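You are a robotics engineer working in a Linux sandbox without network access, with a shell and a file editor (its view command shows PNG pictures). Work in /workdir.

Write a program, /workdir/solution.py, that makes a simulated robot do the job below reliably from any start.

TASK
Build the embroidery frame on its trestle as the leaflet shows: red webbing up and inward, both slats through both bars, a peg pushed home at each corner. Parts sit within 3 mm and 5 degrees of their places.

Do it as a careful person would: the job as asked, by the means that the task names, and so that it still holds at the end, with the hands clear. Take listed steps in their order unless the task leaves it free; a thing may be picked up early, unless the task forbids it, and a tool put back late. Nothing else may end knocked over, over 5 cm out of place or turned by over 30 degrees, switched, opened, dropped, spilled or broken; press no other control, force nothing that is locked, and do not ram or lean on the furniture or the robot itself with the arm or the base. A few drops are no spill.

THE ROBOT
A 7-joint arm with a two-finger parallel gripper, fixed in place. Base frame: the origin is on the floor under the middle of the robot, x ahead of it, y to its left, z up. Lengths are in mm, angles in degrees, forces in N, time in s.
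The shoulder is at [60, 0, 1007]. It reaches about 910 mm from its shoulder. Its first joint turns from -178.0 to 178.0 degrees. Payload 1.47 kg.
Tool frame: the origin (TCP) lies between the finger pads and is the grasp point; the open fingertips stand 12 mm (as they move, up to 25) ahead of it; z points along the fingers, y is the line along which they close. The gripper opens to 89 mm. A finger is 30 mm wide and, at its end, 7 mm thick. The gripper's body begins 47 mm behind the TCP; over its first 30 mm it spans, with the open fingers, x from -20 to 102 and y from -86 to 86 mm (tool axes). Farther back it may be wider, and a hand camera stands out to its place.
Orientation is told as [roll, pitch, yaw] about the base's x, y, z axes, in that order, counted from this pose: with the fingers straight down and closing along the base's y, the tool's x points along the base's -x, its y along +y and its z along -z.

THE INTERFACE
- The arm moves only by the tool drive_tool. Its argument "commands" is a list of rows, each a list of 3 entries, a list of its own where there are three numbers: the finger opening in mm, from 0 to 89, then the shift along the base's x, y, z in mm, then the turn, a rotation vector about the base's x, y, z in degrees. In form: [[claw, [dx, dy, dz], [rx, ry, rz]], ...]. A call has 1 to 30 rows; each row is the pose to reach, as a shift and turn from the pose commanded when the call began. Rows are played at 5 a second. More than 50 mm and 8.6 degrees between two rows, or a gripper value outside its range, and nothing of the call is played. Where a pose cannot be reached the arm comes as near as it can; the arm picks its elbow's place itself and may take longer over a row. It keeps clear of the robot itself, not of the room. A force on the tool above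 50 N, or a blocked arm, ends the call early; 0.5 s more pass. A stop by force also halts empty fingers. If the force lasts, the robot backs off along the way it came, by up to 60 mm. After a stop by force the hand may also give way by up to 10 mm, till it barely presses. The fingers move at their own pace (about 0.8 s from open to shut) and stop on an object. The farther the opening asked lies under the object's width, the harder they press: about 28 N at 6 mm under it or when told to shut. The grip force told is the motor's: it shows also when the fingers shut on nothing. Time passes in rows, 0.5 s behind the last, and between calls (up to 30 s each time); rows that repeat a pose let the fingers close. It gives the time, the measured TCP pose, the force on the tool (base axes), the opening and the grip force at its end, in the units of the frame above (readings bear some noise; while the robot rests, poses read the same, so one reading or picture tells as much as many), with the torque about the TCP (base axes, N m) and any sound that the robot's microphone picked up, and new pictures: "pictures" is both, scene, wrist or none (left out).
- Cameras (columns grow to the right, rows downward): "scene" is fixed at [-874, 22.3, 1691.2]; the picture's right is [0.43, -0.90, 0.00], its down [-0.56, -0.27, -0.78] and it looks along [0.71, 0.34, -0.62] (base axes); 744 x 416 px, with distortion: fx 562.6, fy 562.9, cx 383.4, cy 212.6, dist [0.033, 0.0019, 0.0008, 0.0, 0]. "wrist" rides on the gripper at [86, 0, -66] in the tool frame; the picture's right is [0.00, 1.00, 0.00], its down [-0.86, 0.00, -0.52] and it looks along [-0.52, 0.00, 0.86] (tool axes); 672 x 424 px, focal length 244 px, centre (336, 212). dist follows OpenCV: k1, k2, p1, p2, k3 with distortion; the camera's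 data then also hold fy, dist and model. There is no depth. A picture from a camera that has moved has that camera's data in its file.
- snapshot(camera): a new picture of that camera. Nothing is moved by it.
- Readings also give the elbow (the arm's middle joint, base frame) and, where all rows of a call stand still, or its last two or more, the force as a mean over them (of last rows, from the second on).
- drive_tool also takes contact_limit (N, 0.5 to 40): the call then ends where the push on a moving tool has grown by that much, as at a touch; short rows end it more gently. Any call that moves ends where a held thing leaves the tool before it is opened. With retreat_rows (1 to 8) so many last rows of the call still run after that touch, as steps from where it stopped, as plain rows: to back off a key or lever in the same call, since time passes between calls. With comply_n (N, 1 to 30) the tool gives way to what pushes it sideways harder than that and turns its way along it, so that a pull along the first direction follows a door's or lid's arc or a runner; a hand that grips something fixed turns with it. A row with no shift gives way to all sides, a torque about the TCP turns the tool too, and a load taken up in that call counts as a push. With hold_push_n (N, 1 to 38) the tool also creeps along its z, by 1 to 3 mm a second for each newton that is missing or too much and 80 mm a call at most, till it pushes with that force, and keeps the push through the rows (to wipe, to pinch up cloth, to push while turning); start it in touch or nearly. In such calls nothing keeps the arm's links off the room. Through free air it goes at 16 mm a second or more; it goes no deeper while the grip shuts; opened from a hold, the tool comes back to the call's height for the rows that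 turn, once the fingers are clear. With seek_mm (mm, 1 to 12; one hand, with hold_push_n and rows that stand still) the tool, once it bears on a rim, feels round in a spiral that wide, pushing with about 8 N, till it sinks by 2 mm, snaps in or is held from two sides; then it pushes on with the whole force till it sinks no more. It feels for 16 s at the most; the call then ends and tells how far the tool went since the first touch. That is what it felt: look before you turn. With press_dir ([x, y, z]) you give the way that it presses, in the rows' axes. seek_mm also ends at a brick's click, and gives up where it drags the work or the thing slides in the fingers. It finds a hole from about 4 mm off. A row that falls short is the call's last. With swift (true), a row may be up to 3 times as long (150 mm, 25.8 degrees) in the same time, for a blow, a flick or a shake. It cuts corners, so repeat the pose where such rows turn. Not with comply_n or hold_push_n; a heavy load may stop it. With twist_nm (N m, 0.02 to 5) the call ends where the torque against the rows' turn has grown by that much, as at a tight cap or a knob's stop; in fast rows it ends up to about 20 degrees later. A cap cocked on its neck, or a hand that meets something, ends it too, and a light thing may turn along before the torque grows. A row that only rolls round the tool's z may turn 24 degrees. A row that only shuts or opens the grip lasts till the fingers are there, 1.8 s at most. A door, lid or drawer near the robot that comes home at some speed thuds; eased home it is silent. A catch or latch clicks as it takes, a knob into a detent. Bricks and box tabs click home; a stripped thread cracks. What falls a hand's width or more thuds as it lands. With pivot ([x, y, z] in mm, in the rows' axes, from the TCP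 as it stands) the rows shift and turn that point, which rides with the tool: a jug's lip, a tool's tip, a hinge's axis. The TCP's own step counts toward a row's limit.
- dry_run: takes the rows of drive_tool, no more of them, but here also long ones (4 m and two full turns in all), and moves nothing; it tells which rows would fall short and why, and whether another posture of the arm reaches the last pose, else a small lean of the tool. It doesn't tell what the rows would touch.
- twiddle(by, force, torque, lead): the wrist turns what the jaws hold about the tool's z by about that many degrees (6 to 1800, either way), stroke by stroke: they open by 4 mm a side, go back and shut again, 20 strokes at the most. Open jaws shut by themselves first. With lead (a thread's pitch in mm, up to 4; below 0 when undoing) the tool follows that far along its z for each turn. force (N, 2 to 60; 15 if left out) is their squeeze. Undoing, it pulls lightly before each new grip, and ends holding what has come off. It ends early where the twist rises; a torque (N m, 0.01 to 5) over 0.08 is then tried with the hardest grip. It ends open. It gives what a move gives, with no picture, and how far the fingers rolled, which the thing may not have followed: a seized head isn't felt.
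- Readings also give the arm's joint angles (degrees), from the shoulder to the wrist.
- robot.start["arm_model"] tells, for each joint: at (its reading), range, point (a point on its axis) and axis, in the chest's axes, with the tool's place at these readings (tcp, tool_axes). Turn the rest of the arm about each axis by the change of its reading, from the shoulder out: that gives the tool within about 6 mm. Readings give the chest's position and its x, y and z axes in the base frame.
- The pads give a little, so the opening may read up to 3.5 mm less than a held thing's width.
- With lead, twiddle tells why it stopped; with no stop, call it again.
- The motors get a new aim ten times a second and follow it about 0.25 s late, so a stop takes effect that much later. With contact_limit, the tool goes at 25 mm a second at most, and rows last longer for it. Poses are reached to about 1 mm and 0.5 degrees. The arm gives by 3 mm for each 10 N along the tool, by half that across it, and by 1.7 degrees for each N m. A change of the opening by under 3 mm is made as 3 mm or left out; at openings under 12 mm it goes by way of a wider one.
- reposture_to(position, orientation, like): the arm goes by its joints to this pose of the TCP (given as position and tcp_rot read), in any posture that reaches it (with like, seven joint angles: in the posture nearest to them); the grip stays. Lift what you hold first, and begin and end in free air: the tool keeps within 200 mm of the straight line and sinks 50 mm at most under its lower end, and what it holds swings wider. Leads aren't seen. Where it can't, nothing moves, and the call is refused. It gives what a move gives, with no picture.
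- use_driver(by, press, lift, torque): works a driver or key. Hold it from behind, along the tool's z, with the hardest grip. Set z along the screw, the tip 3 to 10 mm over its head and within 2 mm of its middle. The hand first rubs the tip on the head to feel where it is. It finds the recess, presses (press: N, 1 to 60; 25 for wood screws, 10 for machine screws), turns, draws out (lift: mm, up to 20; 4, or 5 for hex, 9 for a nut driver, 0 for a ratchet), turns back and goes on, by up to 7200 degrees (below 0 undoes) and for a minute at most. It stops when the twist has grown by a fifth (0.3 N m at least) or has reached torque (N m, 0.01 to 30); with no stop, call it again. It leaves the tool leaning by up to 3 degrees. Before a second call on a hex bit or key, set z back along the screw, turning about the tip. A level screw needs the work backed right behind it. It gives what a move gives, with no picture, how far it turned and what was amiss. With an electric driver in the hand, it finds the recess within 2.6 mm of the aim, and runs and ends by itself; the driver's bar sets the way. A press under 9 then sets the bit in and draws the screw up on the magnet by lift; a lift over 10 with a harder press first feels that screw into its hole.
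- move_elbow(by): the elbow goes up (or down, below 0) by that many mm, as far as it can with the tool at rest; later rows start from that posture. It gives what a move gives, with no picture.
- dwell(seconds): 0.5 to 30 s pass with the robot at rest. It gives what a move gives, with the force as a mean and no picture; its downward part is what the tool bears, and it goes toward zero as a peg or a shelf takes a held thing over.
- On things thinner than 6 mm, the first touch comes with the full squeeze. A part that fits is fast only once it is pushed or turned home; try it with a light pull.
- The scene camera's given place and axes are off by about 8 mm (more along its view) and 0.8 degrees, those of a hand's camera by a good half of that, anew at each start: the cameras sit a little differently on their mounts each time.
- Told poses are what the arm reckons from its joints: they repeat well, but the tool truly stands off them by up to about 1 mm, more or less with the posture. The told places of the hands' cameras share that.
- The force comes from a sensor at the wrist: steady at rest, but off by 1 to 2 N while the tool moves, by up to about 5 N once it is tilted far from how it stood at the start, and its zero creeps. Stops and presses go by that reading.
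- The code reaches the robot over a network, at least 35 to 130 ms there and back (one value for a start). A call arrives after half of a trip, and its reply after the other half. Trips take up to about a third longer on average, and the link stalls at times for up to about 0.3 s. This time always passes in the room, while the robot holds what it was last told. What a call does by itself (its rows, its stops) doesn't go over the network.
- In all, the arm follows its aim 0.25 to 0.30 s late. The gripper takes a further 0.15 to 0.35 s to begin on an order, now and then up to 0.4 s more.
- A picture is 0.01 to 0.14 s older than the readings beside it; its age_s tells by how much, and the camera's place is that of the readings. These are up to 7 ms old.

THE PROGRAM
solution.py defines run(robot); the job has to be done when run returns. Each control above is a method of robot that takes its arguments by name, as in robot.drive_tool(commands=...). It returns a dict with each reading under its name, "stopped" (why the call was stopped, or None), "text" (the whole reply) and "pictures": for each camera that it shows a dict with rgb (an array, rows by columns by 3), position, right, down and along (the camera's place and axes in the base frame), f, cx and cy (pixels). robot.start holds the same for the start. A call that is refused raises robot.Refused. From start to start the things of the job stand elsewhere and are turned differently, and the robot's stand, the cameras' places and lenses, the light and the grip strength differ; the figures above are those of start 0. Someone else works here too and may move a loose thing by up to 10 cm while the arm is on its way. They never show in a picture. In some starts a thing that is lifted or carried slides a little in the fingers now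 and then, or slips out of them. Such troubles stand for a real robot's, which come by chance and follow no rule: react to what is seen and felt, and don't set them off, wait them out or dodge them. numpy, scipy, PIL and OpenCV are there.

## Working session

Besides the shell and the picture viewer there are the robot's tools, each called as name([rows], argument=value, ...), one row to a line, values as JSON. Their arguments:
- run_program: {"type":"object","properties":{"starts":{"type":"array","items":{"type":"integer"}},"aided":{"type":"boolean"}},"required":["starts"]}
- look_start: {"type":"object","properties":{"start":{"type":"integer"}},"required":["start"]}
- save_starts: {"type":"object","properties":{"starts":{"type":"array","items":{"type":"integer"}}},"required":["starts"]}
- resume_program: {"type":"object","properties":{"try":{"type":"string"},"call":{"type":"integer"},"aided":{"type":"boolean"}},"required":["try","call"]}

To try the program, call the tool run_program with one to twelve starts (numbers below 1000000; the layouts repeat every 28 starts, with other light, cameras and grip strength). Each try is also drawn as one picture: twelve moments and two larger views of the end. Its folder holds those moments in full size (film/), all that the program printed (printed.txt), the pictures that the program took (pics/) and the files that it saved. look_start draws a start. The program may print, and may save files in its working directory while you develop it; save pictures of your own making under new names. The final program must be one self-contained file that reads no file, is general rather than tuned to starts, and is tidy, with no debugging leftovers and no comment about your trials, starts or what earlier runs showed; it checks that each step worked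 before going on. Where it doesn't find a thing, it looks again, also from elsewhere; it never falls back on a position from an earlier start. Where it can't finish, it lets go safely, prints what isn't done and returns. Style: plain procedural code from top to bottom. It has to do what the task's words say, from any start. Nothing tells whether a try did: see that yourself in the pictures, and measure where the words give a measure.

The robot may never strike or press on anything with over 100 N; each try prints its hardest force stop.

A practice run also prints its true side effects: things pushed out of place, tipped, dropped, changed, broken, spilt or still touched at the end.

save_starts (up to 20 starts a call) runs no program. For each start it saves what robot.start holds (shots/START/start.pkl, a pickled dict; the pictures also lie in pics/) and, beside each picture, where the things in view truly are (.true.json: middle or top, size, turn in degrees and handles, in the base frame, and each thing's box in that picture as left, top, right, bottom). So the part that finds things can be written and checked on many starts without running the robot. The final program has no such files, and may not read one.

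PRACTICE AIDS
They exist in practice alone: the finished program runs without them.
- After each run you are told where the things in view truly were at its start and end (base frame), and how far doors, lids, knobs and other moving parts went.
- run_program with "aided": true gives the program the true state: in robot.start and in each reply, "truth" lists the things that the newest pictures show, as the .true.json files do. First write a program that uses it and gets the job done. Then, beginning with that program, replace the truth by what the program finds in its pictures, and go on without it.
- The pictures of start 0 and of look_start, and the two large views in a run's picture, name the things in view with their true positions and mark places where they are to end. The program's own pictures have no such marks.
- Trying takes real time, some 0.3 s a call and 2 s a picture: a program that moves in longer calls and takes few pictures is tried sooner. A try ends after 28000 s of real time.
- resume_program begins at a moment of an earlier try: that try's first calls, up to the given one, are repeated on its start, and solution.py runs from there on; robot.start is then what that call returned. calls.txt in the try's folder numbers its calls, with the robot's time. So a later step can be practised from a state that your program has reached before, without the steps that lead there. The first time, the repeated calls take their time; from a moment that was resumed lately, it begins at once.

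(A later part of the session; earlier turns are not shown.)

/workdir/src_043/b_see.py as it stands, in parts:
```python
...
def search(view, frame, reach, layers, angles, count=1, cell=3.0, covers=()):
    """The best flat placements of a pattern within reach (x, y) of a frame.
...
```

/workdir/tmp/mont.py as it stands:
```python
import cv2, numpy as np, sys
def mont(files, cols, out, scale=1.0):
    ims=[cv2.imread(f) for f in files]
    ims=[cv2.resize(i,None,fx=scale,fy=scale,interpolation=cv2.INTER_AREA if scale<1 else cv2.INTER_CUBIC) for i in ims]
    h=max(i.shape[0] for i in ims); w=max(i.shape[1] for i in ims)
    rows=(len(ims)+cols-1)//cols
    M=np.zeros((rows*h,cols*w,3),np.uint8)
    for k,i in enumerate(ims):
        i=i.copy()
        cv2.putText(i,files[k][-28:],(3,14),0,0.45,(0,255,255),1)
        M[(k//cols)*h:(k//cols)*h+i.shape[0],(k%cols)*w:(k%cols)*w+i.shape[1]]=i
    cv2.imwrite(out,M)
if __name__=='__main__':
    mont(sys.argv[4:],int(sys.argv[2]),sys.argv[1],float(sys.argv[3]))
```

```bash
cd /workdir; ls runs/044_start1028 runs/044_start1028/film; grep -n "left the tool\|slip\|thud" runs/044_start1028/calls.txt | head; tail -5 runs/044_start1028/calls.txt | cut -c1-200
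```

```text
runs/044_start1028:
calls.txt
film
film.png
pics
printed.txt
solution.py

runs/044_start1028/film:
00_0s.png
01_35s.png
02_70s.png
03_123s.png
04_176s.png
05_246s.png
06_339s.png
07_471s.png
08_615s.png
09_757s.png
10_886s.png
11_1005s.png
622 1000.2 s reposture_to
623 1001.0 s drive_tool
624 1001.8 s drive_tool
625 1003.0 s drive_tool
626 1004.6 s drive_tool
```

View /workdir/runs/044_start1021/film.png

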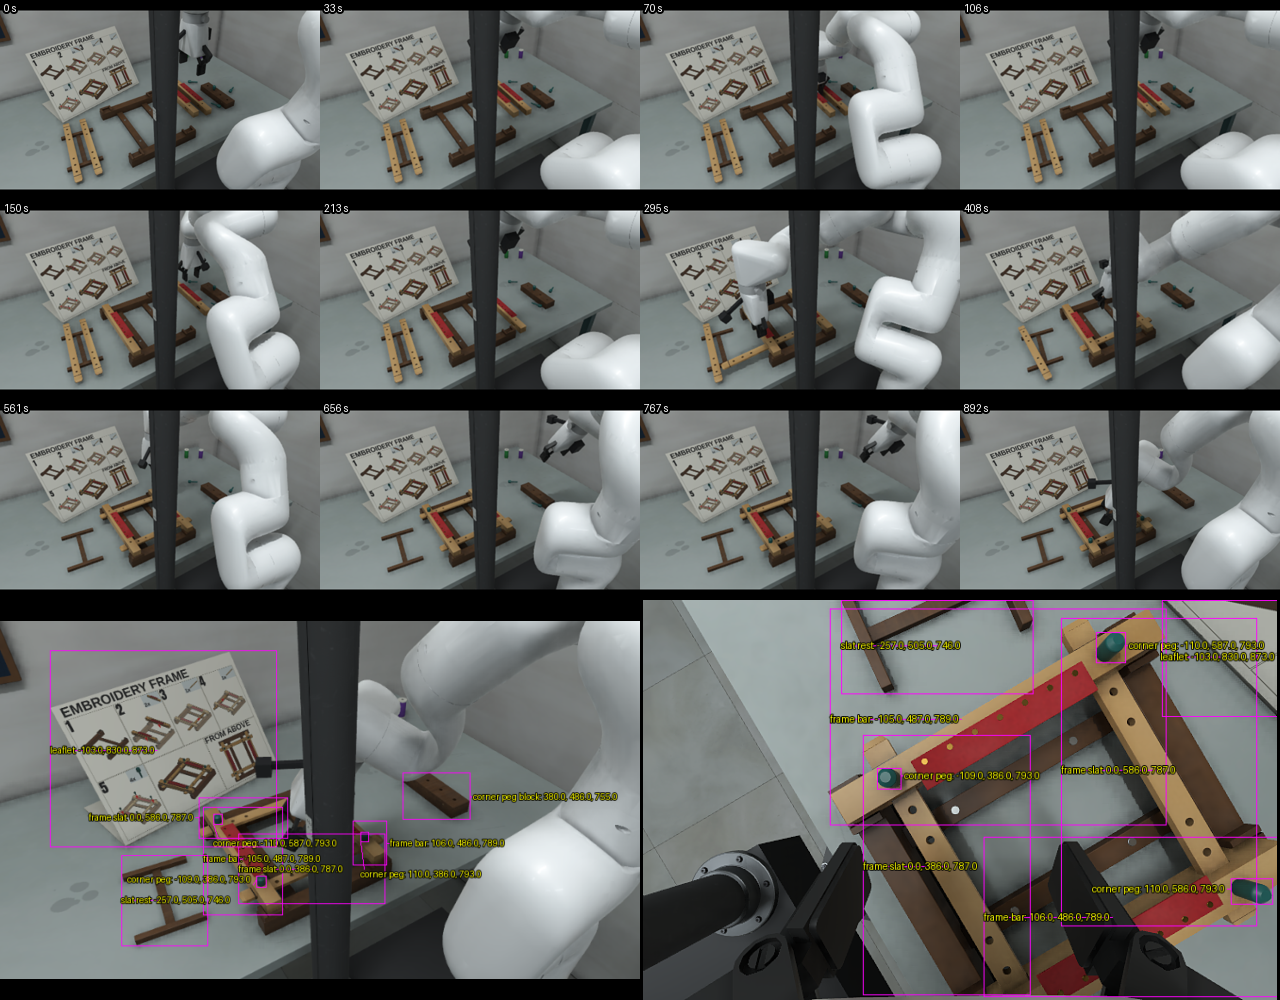

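View /workdir/runs/044_start1028/film.png

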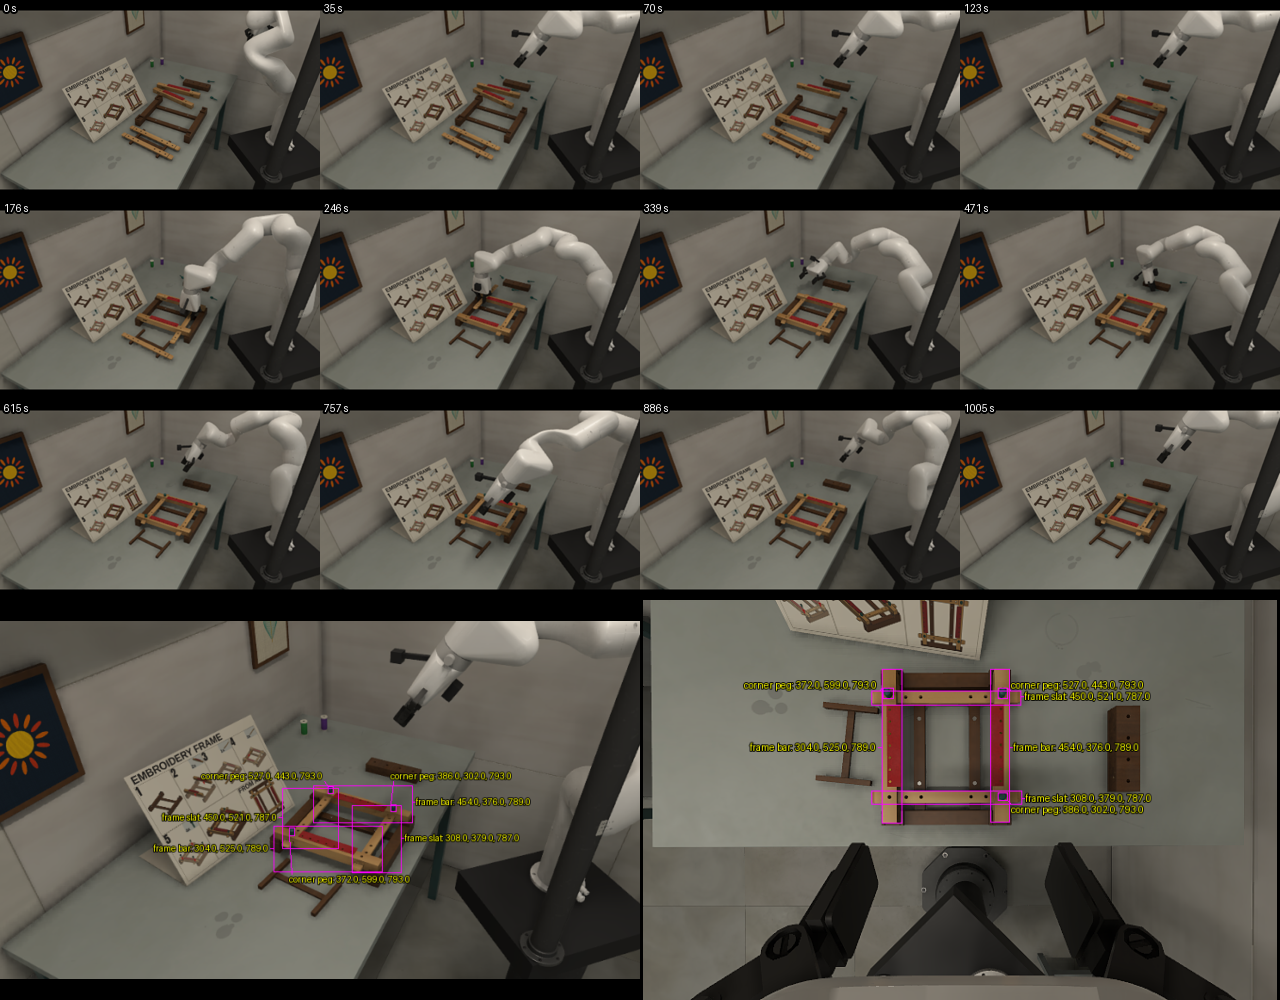

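```bash
cd /workdir && python3 - <<'E'
import numpy as np
R={1020:(0,[(105,586),(-105,586)],[(0,687),(0,487)],[(110,686),(-109,487),(110,487),(-110,687)]),
1021:(0,[(-105,487),(106,486)],[(0,586),(0,386)],[(110,386),(-110,587),(110,586),(-109,386)]),
1022:(0,[(-5,536),(206,536)],[(101,636),(101,436)],[(211,636),(-9,636),(-10,437),(211,436)]),
1023:(-45,[(305,524),(454,376)],[(450,521),(309,379)],[(231,456),(528,444),(373,598),(387,302)]),
1024:(-45,[(269,560),(418,411)],[(415,557),(273,415)],[(337,634),(195,492),(492,479),(351,338)]),
1025:(-45,[(340,560),(489,411)],[(485,557),(344,415)],[(408,635),(563,479),(422,338),(266,493)]),
1026:(-45,[(383,376),(234,525)],[(379,522),(238,379)],[(161,458),(457,444),(302,599),(316,302)]),
1027:(-45,[(304,525),(454,376)],[(450,521),(308,380)],[(372,599),(528,443),(231,458),(387,302)]),
1029:(-45,[(418,411),(269,560)],[(414,557),(273,415)],[(337,634),(350,338),(492,478),(196,493)])}
for k,(a,b,s,p) in R.items():
    c,sn=np.cos(np.radians(a)),np.sin(np.radians(a)); M=np.array([[c,sn],[-sn,c]])
    allp=np.array(b+s+p,float); o=allp.mean(0); L=(allp-o)@M.T
    nom=np.array([(105.5,0)]*2+[(0,100)]*2+[(110,100)]*4)
    print(k,o.round(1),'max off',np.linalg.norm(abs(L)-nom,axis=1).max().round(1))
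E
ls runs/044_start1028/pics | wc -l; awk '$2>330 && $2<640' runs/044_start1028/calls.txt | awk '{printf "%s:%s:%s ", $1,$2,substr($4,1,1)} END{print ""}'; ls runs/044_start1028/pics | grep png | tr '\n' ' '
```

```text
1020 [1.000e-01 5.866e+02] max off 1.0
1021 [2.000e-01 4.862e+02] max off 0.8
1022 [100.8 536.1] max off 1.2
1023 [379.6 450. ] max off 1.1
1024 [343.8 485.8] max off 0.9
1025 [414.6 486. ] max off 0.7
1026 [308.8 450.6] max off 0.9
1027 [379.2 450.5] max off 0.7
1029 [343.6 485.8] max off 1.0
364
200:330.5:r 201:331.5:r 202:332.5:r 203:333.9:r 204:335.3:d 205:336.6:d 206:337.4:d 207:339.2:d 208:342.1:r 209:344.9:r 210:345.7:d 211:346.8:d 212:350.2:r 213:351.0:d 214:352.1:d 215:354.8:r 216:356.4:d 217:357.9:d 218:359.7:r 219:360.5:d 220:363.3:d 221:364.1:d 222:367.0:d 223:368.2:d 224:369.2:d 225:371.2:d 226:372.1:r 227:373.2:d 228:374.4:d 229:376.2:d 230:379.6:r 231:380.4:d 232:381.5:d 233:384.9:r 234:385.7:d 235:386.9:d 236:388.7:r 237:389.5:d 238:391.4:d 239:395.3:r 240:396.1:d 241:398.9:d 242:399.7:d 243:402.7:d 244:404.7:d 245:405.7:d 246:407.7:d 247:409.1:r 248:410.0:r 249:411.1:r 250:412.1:r 251:413.0:r 252:414.0:r 253:414.9:r 254:415.9:r 255:416.9:r 256:417.8:r 257:418.7:d 258:419.5:d 259:421.1:d 260:422.7:d 261:423.5:d 262:424.3:d 263:428.7:d 264:429.9:d 265:431.0:d 266:432.2:d 267:433.5:d 268:434.9:r 269:436.3:r 270:437.9:d 271:439.4:d 272:440.5:d 273:444.8:d 274:445.8:d 275:446.6:d 276:447.6:d 277:449.4:d 278:451.9:r 279:452.7:d 280:453.6:d 281:457.6:r 282:458.4:d 283:460.1:d 284:463.5:r 285:464.3:d 286:467.1:d 287:467.9:d 288:470.8:d 289:471.9:d 290:473.0:d 291:475.0:d 292:476.2:r 293:477.1:r 294:478.2:r 295:479.1:r 296:480.2:r 297:481.2:r 298:482.2:r 299:483.9:r 300:485.1:r 301:486.0:r 302:487.1:r 303:488.1:r 304:489.1:d 305:489.8:d 306:491.4:d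 307:492.2:d 308:493.0:d 309:493.8:d 310:494.6:d 311:499.0:d 312:500.2:d 313:501.4:d 314:502.5:d 315:504.1:d 316:505.6:r 317:507.0:r 318:507.8:d 319:508.6:d 320:509.8:d 321:514.2:d 322:515.2:d 323:516.0:d 324:517.0:d 325:519.0:d 326:521.5:r 327:522.3:d 328:525.9:r 329:526.7:d 330:528.5:r 331:529.3:d 332:532.8:r 333:533.6:d 334:534.5:d 335:538.7:r 336:539.5:d 337:541.2:d 338:545.1:r 339:545.9:d 340:548.7:d 341:549.5:d 342:552.3:d 343:553.6:d 344:554.7:d 345:556.8:d 346:558.3:r 347:559.2:r 348:560.1:r 349:561.1:r 350:562.1:r 351:563.1:r 352:564.1:r 353:565.0:r 354:566.0:r 355:566.9:r 356:567.9:r 357:568.8:r 358:569.5:d 359:570.3:d 360:571.1:d 361:571.9:d 362:572.7:d 363:573.7:d 364:574.5:d 365:578.9:d 366:580.0:d 367:581.4:d 368:582.4:d 369:584.0:d 370:587.8:r 371:588.6:d 372:589.4:d 373:590.4:d 374:593.9:d 375:594.9:d 376:595.7:d 377:596.7:d 378:598.5:d 379:600.6:r 380:601.4:d 381:605.1:r 382:605.9:d 383:608.5:r 384:609.3:d 385:612.9:r 386:613.7:d 387:614.9:r 388:615.7:d 389:620.1:r 390:620.9:d 391:623.4:r 392:624.2:d 393:625.0:d 394:626.4:d 395:627.2:d 396:628.0:d 397:630.3:r 398:631.0:d 399:632.2:d 400:635.6:r 401:636.4:d 
000_scene.png 000_wrist.png 002_wrist.png 005_wrist.png 009_wrist.png 012_wrist.png 014_wrist.png 017_wrist.png 023_wrist.png 027_wrist.png 030_wrist.png 039_wrist.png 042_wrist.png 051_wrist.png 055_wrist.png 059_wrist.png 061_wrist.png 068_wrist.png 071_wrist.png 076_wrist.png 082_wrist.png 088_wrist.png 095_wrist.png 099_wrist.png 103_wrist.png 105_wrist.png 111_wrist.png 115_wrist.png 124_wrist.png 126_wrist.png 130_wrist.png 133_wrist.png 138_wrist.png 142_wrist.png 145_wrist.png 149_wrist.png 151_wrist.png 160_wrist.png 163_wrist.png 173_wrist.png 175_wrist.png 179_wrist.png 181_wrist.png 185_wrist.png 195_wrist.png 199_wrist.png 202_wrist.png 204_wrist.png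 209_wrist.png 212_wrist.png 215_wrist.png 219_wrist.png 222_wrist.png 224_wrist.png 248_wrist.png 251_wrist.png 254_wrist.png 258_wrist.png 260_wrist.png 271_wrist.png 274_wrist.png 277_wrist.png 280_wrist.png 282_wrist.png 299_wrist.png 302_wrist.png 313_wrist.png 318_wrist.png 322_wrist.png 325_wrist.png 328_wrist.png 330_wrist.png 349_wrist.png 352_wrist.png 364_wrist.png 368_wrist.png 372_wrist.png 375_wrist.png 377_wrist.png 379_wrist.png 382_wrist.png 385_wrist.png 387_wrist.png 406_wrist.png 409_wrist.png 420_wrist.png 424_wrist.png 428_wrist.png 430_wrist.png 432_wrist.png 434_wrist.png 437_wrist.png 439_wrist.png 441_wrist.png 447_wrist.png 450_wrist.png 452_wrist.png 454_wrist.png 457_wrist.png 459_wrist.png 461_wrist.png 463_wrist.png 469_wrist.png 472_wrist.png 474_wrist.png 476_wrist.png 479_wrist.png 481_wrist.png 483_wrist.png 485_wrist.png 491_wrist.png 494_wrist.png 496_wrist.png 498_wrist.png 500_wrist.png 503_wrist.png 505_wrist.png 507_wrist.png 513_wrist.png 516_wrist.png 518_wrist.png 520_wrist.png 522_wrist.png 524_wrist.png 527_wrist.png 529_wrist.png 535_wrist.png 538_wrist.png 540_wrist.png 542_wrist.png 544_wrist.png 546_wrist.png 548_wrist.png 550_wrist.png 557_wrist.png 560_wrist.png 562_wrist.png 564_wrist.png 566_wrist.png 568_wrist.png 570_wrist.png 572_wrist.png 578_wrist.png 581_wrist.png 584_wrist.png 586_wrist.png 588_wrist.png 590_wrist.png 592_wrist.png 594_wrist.png 600_wrist.png 603_wrist.png 605_wrist.png 607_wrist.png 610_wrist.png 612_wrist.png 614_wrist.png 616_wrist.png 622_wrist.png 625_wrist.png 627_wrist.png 629_wrist.png 631_wrist.png 633_wrist.png 635_wrist.png 637_wrist.png 644_wrist.png 647_wrist.png 649_wrist.png 651_wrist.png 653_wrist.png 655_wrist.png 657_wrist.png 659_wrist.png 665_wrist.png 668_wrist.png 670_wrist.png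 673_wrist.png 675_wrist.png 677_wrist.png 679_wrist.png 681_wrist.png 
```

```bash
cd /workdir/runs/044_start1028/pics && python3 ../../../tmp/mont.py /workdir/tmp/a.png 4 0.55 163_wrist.png 175_wrist.png 181_wrist.png 185_wrist.png 195_wrist.png 199_wrist.png 202_wrist.png 204_wrist.png 209_wrist.png 212_wrist.png 215_wrist.png 219_wrist.png 222_wrist.png 224_wrist.png 248_wrist.png 251_wrist.png; awk '$2>240 && $2<336' ../calls.txt | awk '{printf "%s:%s:%s ", $1,$2,substr($4,1,1)} END{print ""}'
```

```text
143:241.0:d 144:241.8:d 145:244.6:d 146:245.8:d 147:246.6:d 148:251.0:d 149:251.8:d 150:252.6:d 151:255.7:d 152:257.1:d 153:257.9:d 154:258.8:d 155:262.2:d 156:263.6:d 157:264.7:d 158:265.9:d 159:267.1:d 160:268.7:d 161:270.8:r 162:271.6:d 163:272.6:d 164:273.7:r 165:274.5:d 166:276.3:d 167:278.0:r 168:278.8:d 169:281.6:d 170:282.4:d 171:285.4:d 172:286.6:d 173:288.8:d 174:289.7:d 175:291.0:d 176:292.3:d 177:293.1:d 178:294.6:d 179:298.4:r 180:299.2:d 181:300.4:d 182:304.6:r 183:305.3:d 184:307.3:d 185:310.5:r 186:311.3:d 187:314.1:d 188:314.9:d 189:317.9:d 190:319.1:d 191:320.1:d 192:322.1:d 193:323.6:r 194:324.5:r 195:325.4:r 196:326.4:r 197:327.5:r 198:328.5:r 199:329.5:r 200:330.5:r 201:331.5:r 202:332.5:r 203:333.9:r 204:335.3:d 
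```

View /workdir/tmp/a.png

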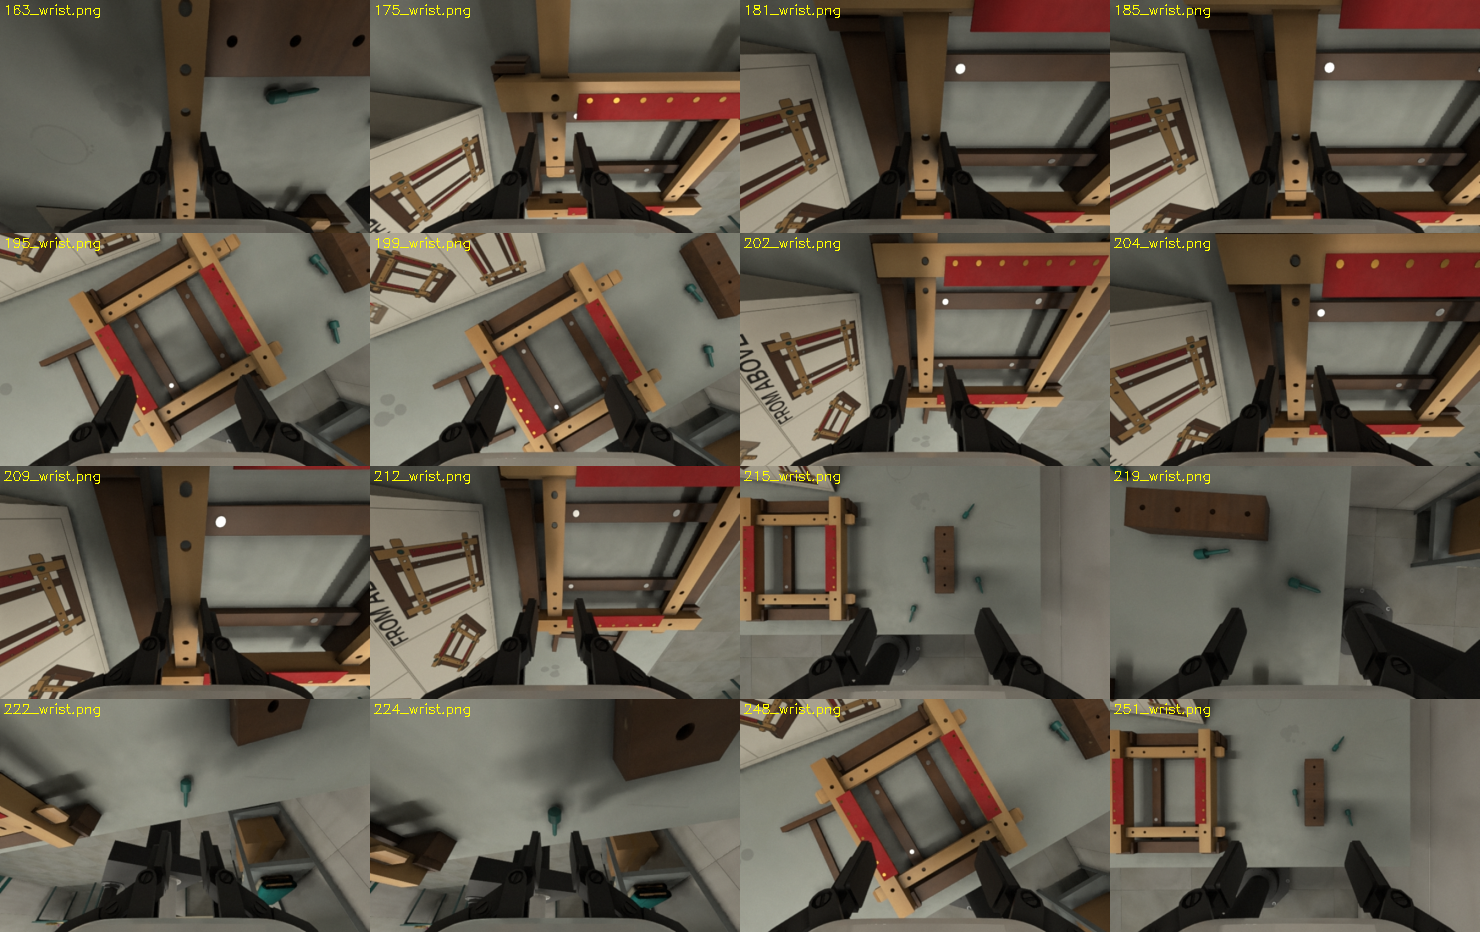

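```bash
cd /workdir && cat tmp/exp_drop.py | head -70; sed -n 1,118p src/z_debug.py; ls -d runs/03[89]* runs/04[0-3]*
```

```text
import random as _r
_next = next_step
_count = [0]
def _pegs():
    return [np.array(t["centre"]) for t in S.get("truth", []) if t["name"] == "corner peg"]
def next_step():
    if missing()[0].endswith("bar"):
        return _next()
    _r.seed(_os.getcwd() + str(_count[0]))
    while _count[0] < 22:
        P = min(survey("peg"), key=lambda T: plan_peg(T)[0] + 8 * troubles(T) + 30 * upright(T))
        others = _pegs()
        P = inspect_peg(P); plan = plan_peg(P)[1]
        if plan is None or upright(P): raise Mishap("no plan")
        grasp, gap, width, direct = plan
        pick("peg", P, grasp, gap, width, peg_leeway(P)); rise(70)
        if not direct:
            lay_aside([(0, turn(x=90), 0)], lambda P: peg_grasps(P)[0][1]); continue
        _count[0] += 1
        pitch, z, speed = _r.choice([(0, 45, 0), (0, 100, 0), (0, 160, 0), (45, 100, 0), (45, 160, 0), (90, 80, 0), (90, 125, 0),
                                     (0, 100, 60), (0, 100, 200), (0, 45, 60), (0, 45, 200)])
        plans = []
        for yaw in range(0, 360, 30):
            G = S["frame"] @ shift(260, 20, z) @ turn(z=yaw) @ turn(x=90 - pitch)
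            plans.append((_r.random() * 2 + crowding(carrying(G), 25, obstacles(), 20), [carrying(G)], G))
        G = easiest(plans)[1]
        way = S["frame"][:3, 1] * speed / 5
        travel(shift(*-3 * way) @ carrying(shift(z=max(0, 80 - z)) @ G)); move(shift(*-3 * way) @ carrying(G))
        S["held"] = None; S["claw"] = 35.0
        n = 5 if speed else 1
        note(S["robot"].drive_tool(commands=[[0 if k < n - 4 else 35, (way * (k + 1)).tolist(), [0, 0, 0]] for k in range(n)]))
        withdraw(35); S["robot"].dwell(seconds=2)
        new = []
        for eye in ((280, 0, 480), (0, -60, 480)):
            look_from(apply(S["frame"], eye), heading(S["frame"][:3, 1]))
            new = [c for c in _pegs() if all(np.linalg.norm(c - o) > 4 for o in others)]
            if new: break
        L("DROP", pitch, z, speed, [apply(inv(S["frame"]), c).round(0).tolist() for c in new])
    for name in missing(): S["built"][name] = (S["frame"] @ shift(z=-50), PEG)
def check_frame(): return []


# ================================================================ DEBUG (not in the final program)
import time as _time, traceback as _tb, pickle as _pk
np.set_printoptions(precision=2, suppress=True, linewidth=200)
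_log = []
_n = [0]
def _six(T): return np.r_[T[:3, 3], rotvec(T)]
def _loc(T): return _six(inv(S["frame"]) @ T) if "frame" in S else _six(T)
def L(*a):
    with open("log.txt", "a") as f: print("%5.0f" % S.get("clock", 0), *a, file=f)
def _wrap(name, after):
    f = globals()[name]
    def g(*a, **k):
        r = f(*a, **k); after(r, *a, **k); return r
    globals()[name] = g
def _name(shape): return next((k for k, v in list(SHAPES.items()) + [("trestle", TRESTLE)] if v is shape), "other")
_note = note
def note(reply):
    S["clock"] = reply["clock"]; S["calls"] = S.get("calls", 0) + 1
    if reply.get("stopped") or "out of reach" in reply.get("text", "") or "sound" in reply.get("text", ""):
        L("  REPLY", reply.get("stopped"), "|", reply["text"][:260].replace("\n", " "))
    if reply.get("heard"): L("  HEARD", reply["heard"])
    if reply.get("pictures") and reply.get("truth"): S["truth"] = reply["truth"]
    return _note(reply)
def _on_look(v):
    _n[0] += 1; v["id"] = _n[0]
    _pk.dump({k: (x if k != "rgb" else np.clip(x * 125 + .5, 0, 255).astype(np.uint8)) for k, x in v.items()} | {"S": {k: x for k, x in S.items() if k != "robot"}}, open("v%03d.pkl" % _n[0], "wb"))
    L("look", _n[0], "tool", _loc(v["tool"] @ inv(DOWN)), "gap", S["gap"])
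_wrap("look", _on_look)
_depth = [0]
def _on_fit(r, views, shape, T, leeway, **k):
    if not _depth[0]:
        L("  fit", _name(shape), [v.get("id") for v in views], "share %.2f" % r[1], _loc(r[0]), "moved", _six(inv(T) @ r[0]), *(["mount", _six(S["mount"])] if k.get("calibrate") else []))
        with open("fits.pkl", "ab") as f: _pk.dump(([v.get("id") for v in views], _name(shape), T, r[0], leeway, k, S["mount"]), f)
_wrap("fit", _on_fit)
def _quiet(name):
    f = globals()[name]
    def g(*a, **k):
        _depth[0] += 1
        try: r = f(*a, **k)
        finally: _depth[0] -= 1
        L(" ", name, a[1:], [_loc(T).round(0).astype(int).tolist() for T in r]); return r
    globals()[name] = g
_quiet("find_parts"); _quiet("find_pegs")
_wrap("find_leaflet", lambda r, v: L("  leaflet", None if r is None else _loc(r)))
_wrap("move", lambda r, T, limit=None, step=0: L("  move", r, "limit", limit, _loc(S["tool"])[:3], "miss", _six(inv(S["frame"]) @ S["tool"] @ inv(T) @ S["frame"])[3:], _loc(S["tool"])[:3] - _loc(T)[:3], "F", S["force"], S["joints"].round(0).astype(int)))
_reposture = reposture
def reposture(like):
    try: return _reposture(like)
    except S["robot"].Refused as e:
        L("  REFUSED", _loc(chain(like[None])[0][0])[:3].round(0), like.round(0).astype(int), str(e)[:300]); raise
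_wrap("reposture", lambda r, like: L("  reposture", _loc(S["tool"])[:3], S["joints"].round(0).astype(int), "like off", abs(S["joints"] - like).max().round(0)))
_wrap("rake_peg", lambda r, P: L("DRAGGED", _loc(P), _loc(r)))
_wrap("go_straight", lambda r, T: L("  GO_STRAIGHT", r))
_wrap("go_by_joints", lambda r, T: r or L("  NO JOINT WAY", _loc(T)))
_wrap("set_claw", lambda r, g: L("  claw", g, S["gap"], "F", S["force"]))
_wrap("easiest", lambda r, plans, *a: a or L("  easiest %.2f of %d" % (r[0], len(plans))))
_wrap("plan_peg", lambda r, P, *a: L("  plan_peg %.1f" % r[0], _loc(P).round(0), r[1] and (r[1][1:], "tilt %.0f" % np.degrees(np.arccos(min(1, -(P @ r[1][0])[2, 2]))), "skew %.0f" % np.degrees(np.arcsin(np.clip(r[1][0][2, 1], -1, 1))))))
_Minit = Mishap.__init__
def _minit(self, *a):
    _Minit(self, *a); L("MISHAP", *a); S.setdefault("mishaps", []).append("%.0f %s" % (S.get("clock", 0), a[0][:50]))
Mishap.__init__ = _minit
import os as _os, json as _json
_drops = []
try: _drops = _json.load(open("/workdir/tmp/drops.json")).get(_os.getcwd().split("start")[-1], [])
except Exception: pass
_picks = {}
def _on_pick(r, kind, *a):
    _picks[kind] = _picks.get(kind, 0) + 1; S["since"] = 0; L("PICKED", kind, _picks[kind])
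_wrap("pick", _on_pick)
def _maybe_drop(*a, **k):
    if S.get("held"):
        S["since"] += 1; kind = S["held"]["kind"]
        for d in _drops:
            if d[:3] == [kind, _picks[kind], S["since"]]:
                L("PROVOKED DROP", d, _loc(held_pose()))
                if len(d) > 3:
                    T = S["frame"] @ shift(*d[3][:3]) @ turn(z=d[3][5]) @ turn(*d[3][3:5], 0)
                    S["since"] = 1000; travel(carrying(T))
                S["robot"].drive_tool(commands=[[min(89, S["gap"] + 14), [0, 0, 0], [0, 0, 0]]])
                note(S["robot"].drive_tool(commands=[[0, [0, 0, 0], [0, 0, 0]]]))
_wrap("move", _maybe_drop); _wrap("reposture", _maybe_drop)
_wrap("check_frame", lambda r: L("CHECK doubted", r))
_wrap("out_of_place", lambda r, v, name, *a: L("  out_of_place", name, r))
_wrap("triangulate_peg", lambda r, v, P: L("  triangulated", _loc(P), _loc(r)))
_wrap("find_fallen", lambda r, v, kind: L("  find_fallen", kind, [_loc(T).round(0).astype(int).tolist() for T in r]))
def _quiet_one(name, show):
    f = globals()[name]
    def g(*a, **k):
        _depth[0] += 1
        try: r = f(*a, **k)
        finally: _depth[0] -= 1
        L(" ", name, *show(r, *a)); return r
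    globals()[name] = g
_quiet_one("see_peg", lambda r, v, c: (c, "%.1f" % r))
if _os.path.exists("/workdir/tmp/resume.txt"):
    def find_trestle():
        old = _pk.load(open("/workdir/runs/" + open("/workdir/tmp/resume.txt").read().strip(), "rb"))["S"]
        S.update({k: old[k] for k in ("frame", "mount", "fixed", "loose", "begun", "found", "lens", "claw")})
        S["built"] = {n: (T, SHAPES[n.split()[-1]]) for n, (T, _) in old["built"].items()}
_pre = _json.load(open("/workdir/tmp/pre.json")).get(_os.getcwd().split("start")[-1], [])
def _prestep(r):
    while _pre:
        P = min([T for T in survey("peg") if not on_trestle(T) and not upright(T)], key=lambda T: plan_peg(T)[0])
        P = inspect_peg(P); grasp, gap, width, _ = plan_peg(P)[1]
        x, y, yaw = _pre.pop(0)
        pick("peg", P, grasp, gap, width, peg_leeway(P)); rise(100)
        goal = turn(z=heading(S["frame"][:3, 0]) + yaw - heading(-P[:3, 2])) @ P
        goal[:3, 3] = apply(S["frame"], [x, y, 7.6]); set_down(goal); L("PRESET", _loc(goal))
if not _os.path.exists("/workdir/tmp/resume.txt"): _wrap("find_trestle", _prestep)
_run = run
def run(robot):
    t = _time.process_time()
    try: _run(robot)
    except Exception:
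        L(_tb.format_exc()); print(_tb.format_exc()[-300:])
    print("calls", S.get("calls"), "looks", _n[0], "cpu %.0f" % (_time.process_time() - t), [m.split()[0] for m in S.get("mishaps", [])])
runs/038_start1013
runs/039_start29
runs/039_start35
runs/039_start38
runs/039_start39
runs/039_start57
runs/039_start63
runs/040_start100
runs/040_start101
runs/040_start102
runs/040_start103
runs/040_start104
runs/040_start105
runs/040_start106
runs/040_start107
runs/040_start108
runs/040_start109
runs/040_start110
runs/040_start111
runs/041_start111
runs/042_start112
runs/042_start113
runs/042_start114
runs/042_start115
runs/042_start116
runs/042_start117
runs/042_start118
runs/042_start119
runs/042_start120
runs/042_start134
runs/042_start136
runs/042_start139
runs/043_start121
runs/043_start123
runs/043_start124
runs/043_start127
```

```bash
cd /workdir && grep -c "peg has slipped" runs/04[0-3]*/printed.txt runs/03[89]*/printed.txt | grep -v ":0"; cat tmp/lg.sh
```

```text
runs/040_start103/printed.txt:1
runs/040_start104/printed.txt:2
runs/040_start107/printed.txt:1
runs/040_start109/printed.txt:1
runs/042_start114/printed.txt:1
runs/043_start127/printed.txt:1
runs/039_start57/printed.txt:3
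runs/039_start63/printed.txt:1
#!/bin/bash
# lg.sh RUN t0 t1 [grep -v pattern]
awk -v a=$2 -v b=$3 '$1>=a && $1<=b' /workdir/runs/$1/log.txt | grep -v EXTRA | grep -v "${4:-^$}" | sed -E 's/ +/ /g; s/\[ /[/g; s/ miss \[[^]]*\]//; s/REPLY stopped in row ([0-9]+): the force on the tool changed by as much as was asked.*/TOUCH row \1/; s/limit None //' | cut -c1-${W:-150}
```

```bash
cd /workdir && for r in 040_start103 040_start104 040_start107 040_start109 042_start114 043_start127; do echo "== $r"; grep -n "peg has slipped" runs/$r/log.txt | cut -d: -f1 | while read n; do sed -n "$((n-4)),$((n+45))p" runs/$r/log.txt | grep -E "reposture|move|MISHAP|find_pegs|HEARD|REPLY" | awk '/MISHAP/{m=1} m==0||/MISHAP|find_pegs|HEARD/' | sed -E 's/ +/ /g' | cut -c1-210 | head -8; done; done
```

```text
== 040_start103
 637 move True limit 5 [333.85 -33.49 24.83] miss [-0. 0. 0.] [-0.14 -0.28 -0.2 ] F [-0.2 0. 0.7] [ 18 34 2 106 -2 40 -114]
 639 REPLY stopped in row 7: the held thing left the tool; the commanded pose is now the measured one | clock: 638.8 position: [593.0, 190.1, 821.2] tcp_rot: [0.2, 0.1, -45.2] ft_force: [0.2, 0.3, 0.6] ft_torqu
 639 MISHAP the peg has slipped out of the fingers
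 664 find_pegs () [[235, 21, 7, 90, 10, 10]]
 669 find_pegs () [[235, 21, 7, 90, 10, 10]]
== 040_start104
 344 reposture [273.87 -69.44 107.63] [ 19 25 2 103 6 66 -23] like off 1.0
 345 reposture [262.29 -39.98 117.83] [ 20 26 2 99 12 66 -31] like off 0.0
 346 REPLY the held thing left the tool; the commanded pose is now the measured one | clock: 346.1 position: [526.6, 247.9, 861.6] tcp_rot: [-22.5, -1.1, -124.2] ft_force: [-0.3, -0.2, 0.3] ft_torque: [0.02, -0
 346 HEARD thud
 346 MISHAP the peg has slipped out of the fingers
 363 find_pegs () [[477, -52, 7, 18, -118, -118], [442, 130, 7, 86, -29, -29], [328, 5, 7, 12, -121, -121], [153, -81, 7, 53, 90, 90]]
 367 find_pegs () [[154, -81, 7, 52, 91, 91], [328, 6, 7, 31, 109, 109]]
 701 reposture [262.8 -8.16 106.04] [ 33 44 1 72 -15 87 -4] like off 1.0
 702 reposture [234.89 -18.46 117.84] [ 38 43 -1 73 -16 91 7] like off 0.0
 702 REPLY the held thing left the tool; the commanded pose is now the measured one | clock: 702.4 position: [531.9, 270.0, 858.3] tcp_rot: [20.0, -24.8, -150.5] ft_force: [-0.4, 0.4, -0.3] ft_torque: [-0.06, -
 702 HEARD thud, thud
 702 MISHAP the peg has slipped out of the fingers
 720 find_pegs () [[270, 2, 7, 90, -7, -7]]
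 728 find_pegs () [[269, 1, 7, 90, -7, -7]]
== 040_start107
 480 reposture [233.49 -7.55 151.93] [ 37 35 -7 80 -4 93 110] like off 2.0
 481 reposture [189.15 -16.51 151.64] [ 45 35 -8 81 -8 96 114] like off 0.0
 482 REPLY the held thing left the tool; the commanded pose is now the measured one | clock: 481.6 position: [452.4, 277.1, 893.3] tcp_rot: [26.9, 25.5, 111.1] ft_force: [-3.7, 3.0, -1.0] ft_torque: [-0.32, -0.
 482 HEARD thud
 482 MISHAP the peg has slipped out of the fingers
 498 find_pegs () [[231, -171, 7, 6, 125, 124], [377, 133, 7, 12, -121, -121]]
 504 find_pegs () [[232, -169, 7, 6, 125, 125]]
== 040_start109
 487 reposture [434.71 -51.68 101. ] [ 47 47 7 69 -14 71 -70] like off 3.0
 488 REPLY the held thing left the tool; the commanded pose is now the measured one | clock: 487.5 position: [485.2, 483.8, 841.4] tcp_rot: [-3.2, -9.4, -52.3] ft_force: [-0.1, 0.5, -0.2] ft_torque: [-0.07, 0.0
 488 HEARD thud, thud
 488 MISHAP the peg has slipped out of the fingers
 489 HEARD thud, thud, thud
 509 find_pegs () [[388, 134, 8, 86, -30, -30], [501, 104, 8, 66, 74, 74]]
 514 find_pegs () [[389, 133, 8, 86, -30, -30], [503, 104, 8, 66, 74, 74]]
== 042_start114
 544 reposture [275.83 20.26 117.7 ] [ 41 28 -6 102 -33 50 100] like off 2.0
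 544 reposture [245.28 10.64 107.99] [ 41 27 -3 105 -37 51 107] like off 0.0
 546 reposture [218.06 -0.05 99.19] [ 44 26 -3 108 -39 52 113] like off 1.0
 548 REPLY stopped in row 9: the held thing left the tool; the commanded pose is now the measured one | clock: 547.8 position: [532.0, 296.9, 798.6] tcp_rot: [-0.1, 30.3, 135.1] ft_force: [0.5, 0.1, 0.5] ft_tor
 548 MISHAP the peg has slipped out of the fingers
 564 find_pegs () [[413, 149, 8, 58, 84, 84], [215, 28, 7, 81, 47, 47]]
 568 find_pegs () [[215, 28, 7, 81, 47, 47], [413, 150, 8, 58, 84, 84]]
== 043_start127
 479 move True limit None [ 448.67 -157.82 88.56] miss [-0.02 0.14 -0.03] [-0.21 -0.21 -0.4 ] F [-1.2 -1.1 -0.4] [ 12 21 -4 115 -26 47 -72]
 481 reposture [ 433.8 -117.94 94.47] [ 11 23 0 111 -20 46 -76] like off 2.0
 482 REPLY the held thing left the tool; the commanded pose is now the measured one | clock: 481.6 position: [602.2, 58.9, 833.7] tcp_rot: [1.8, -14.6, -79.4] ft_force: [-0.3, -0.8, -0.2] ft_torque: [0.12, -0.0
 482 MISHAP the peg has slipped out of the fingers
 496 find_pegs () [[470, 116, 8, 89, 16, 16], [271, 207, 8, 12, -122, -122], [419, -71, 8, 89, -16, -16], [481, -64, 8, 80, 50, 50]]
 500 find_pegs () [[419, -72, 8, 89, -15, -15], [482, -65, 8, 80, 50, 50], [470, 116, 8, 90, 10, 10]]
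 504 find_pegs () [[271, 206, 8, 12, -122, -122], [470, 116, 8, 89, 16, 16], [419, -72, 8, 89, -17, -17], [481, -64, 8, 79, 51, 51]]
```

```bash
cd /workdir && grep -h "DROP" runs/039_*/log.txt | python3 -c "
import sys,re,ast,numpy as np,collections
d=collections.defaultdict(list)
for l in sys.stdin:
    m=re.search(r'DROP (\d+) (\d+) (\d+) (.*)',l)
    if not m: continue
    p=ast.literal_eval(m[4])
    d[(int(m[1]),int(m[2]),int(m[3]))].append(int(min(np.hypot(x-260,y-20) for x,y,z in p)) if p else 999)
for k in sorted(d): print(k,sorted(d[k]))
"
```

```text
(0, 45, 0) [17, 17, 18, 20, 25, 31, 47]
(0, 45, 60) [2, 13, 15, 22, 32, 32, 32, 35, 56, 64, 95, 114, 129, 208, 999]
(0, 45, 200) [4, 24, 24, 37, 45, 46, 54, 60, 67, 85, 133]
(0, 100, 0) [22, 27, 28, 37, 40, 51, 68, 163]
(0, 100, 60) [6, 21, 22, 25, 27, 32, 40, 41, 41, 43, 58, 58, 75, 112, 115, 118, 134, 521]
(0, 100, 200) [3, 31, 32, 32, 43, 43, 58, 60, 65, 68, 109, 142, 173, 366]
(0, 160, 0) [23, 25, 29, 30, 30, 31, 39, 40, 47, 167, 633]
(45, 100, 0) [20, 48, 53, 59, 61, 75, 113, 118]
(45, 160, 0) [2, 12, 52, 80, 111, 122, 182]
(90, 80, 0) [1, 5, 8, 8, 12, 25, 56, 64, 86, 99, 102, 102, 118]
(90, 125, 0) [2, 2, 5, 6, 7, 12, 17, 34, 70, 71, 88, 90, 93, 102, 105, 107, 112]
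```

```bash
cd /workdir/runs/044_start1021 && awk '$2>200 && $2<430' calls.txt | awk '{printf "%s:%d:%s ", $1,$2,substr($4,1,1)} END{print ""}'; ls pics | grep png | sed 's/_wrist.png//' | head -70 | tr '\n' ' '; cat pics/002_wrist.json | head -30 | tr -d '\n '
```

```text
113:201:d 114:205:d 115:206:d 116:207:d 117:209:d 118:210:d 119:212:r 120:213:d 121:216:d 122:220:r 123:220:d 124:223:d 125:224:d 126:227:d 127:229:d 128:230:d 129:234:r 130:235:d 131:236:d 132:237:d 133:238:d 134:239:d 135:241:d 136:242:d 137:243:d 138:244:d 139:247:d 140:248:d 141:249:d 142:251:r 143:252:d 144:253:d 145:255:r 146:256:d 147:259:d 148:261:r 149:262:d 150:265:d 151:266:d 152:269:d 153:270:d 154:272:d 155:273:r 156:275:r 157:276:d 158:278:d 159:279:d 160:279:d 161:280:d 162:281:d 163:285:d 164:291:d 165:293:d 166:294:d 167:295:d 168:296:r 169:302:d 170:303:d 171:305:d 172:306:d 173:309:d 174:311:d 175:312:d 176:316:d 177:317:d 178:318:d 179:319:d 180:322:d 181:325:d 182:326:d 183:327:d 184:328:d 185:329:d 186:331:d 187:339:d 188:341:r 189:343:r 190:344:d 191:346:r 192:347:d 193:349:r 194:350:d 195:356:r 196:357:d 197:361:r 198:362:d 199:366:d 200:368:d 201:368:d 202:369:d 203:372:r 204:373:d 205:374:d 206:375:r 207:376:d 208:379:d 209:386:d 210:388:r 211:389:d 212:392:d 213:393:d 214:396:d 215:397:d 216:399:d 217:400:d 218:401:d 219:403:d 220:405:r 221:406:d 222:407:d 223:409:r 224:410:d 225:412:d 226:419:d 227:421:r 228:422:d 229:425:d 230:426:d 231:429:d 
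000_scene.png 000 002 004 008 011 014 017 023 028 030 042 046 048 060 064 066 077 081 084 090 094 102 106 110 112 122 125 127 130 133 136 150 153 155 161 164 169 176 179 182 185 191 194 223 225 229 231 236 240 246 249 251 253 255 262 265 270 272 280 284 288 290 296 299 309 311 314 316 322 {"position":[-94.4,423.0,1219.7],"right":[0.6391,0.7692,0.0036],"down":[0.7691,-0.6391,0.0047],"along":[0.0059,-0.0001,-1.0],"f":243.5,"cx":336.0,"cy":212.0,"age_s":0.038}
```

```bash
cd /workdir/runs/044_start1021/pics && python3 ../../../tmp/mont.py /workdir/tmp/a.png 4 0.55 153_wrist.png 155_wrist.png 161_wrist.png 164_wrist.png 169_wrist.png 176_wrist.png 182_wrist.png 191_wrist.png 194_wrist.png 223_wrist.png 225_wrist.png 229_wrist.png 231_wrist.png 236_wrist.png 240_wrist.png 246_wrist.png 249_wrist.png 251_wrist.png 253_wrist.png 262_wrist.png
```

```text
(no output)
```

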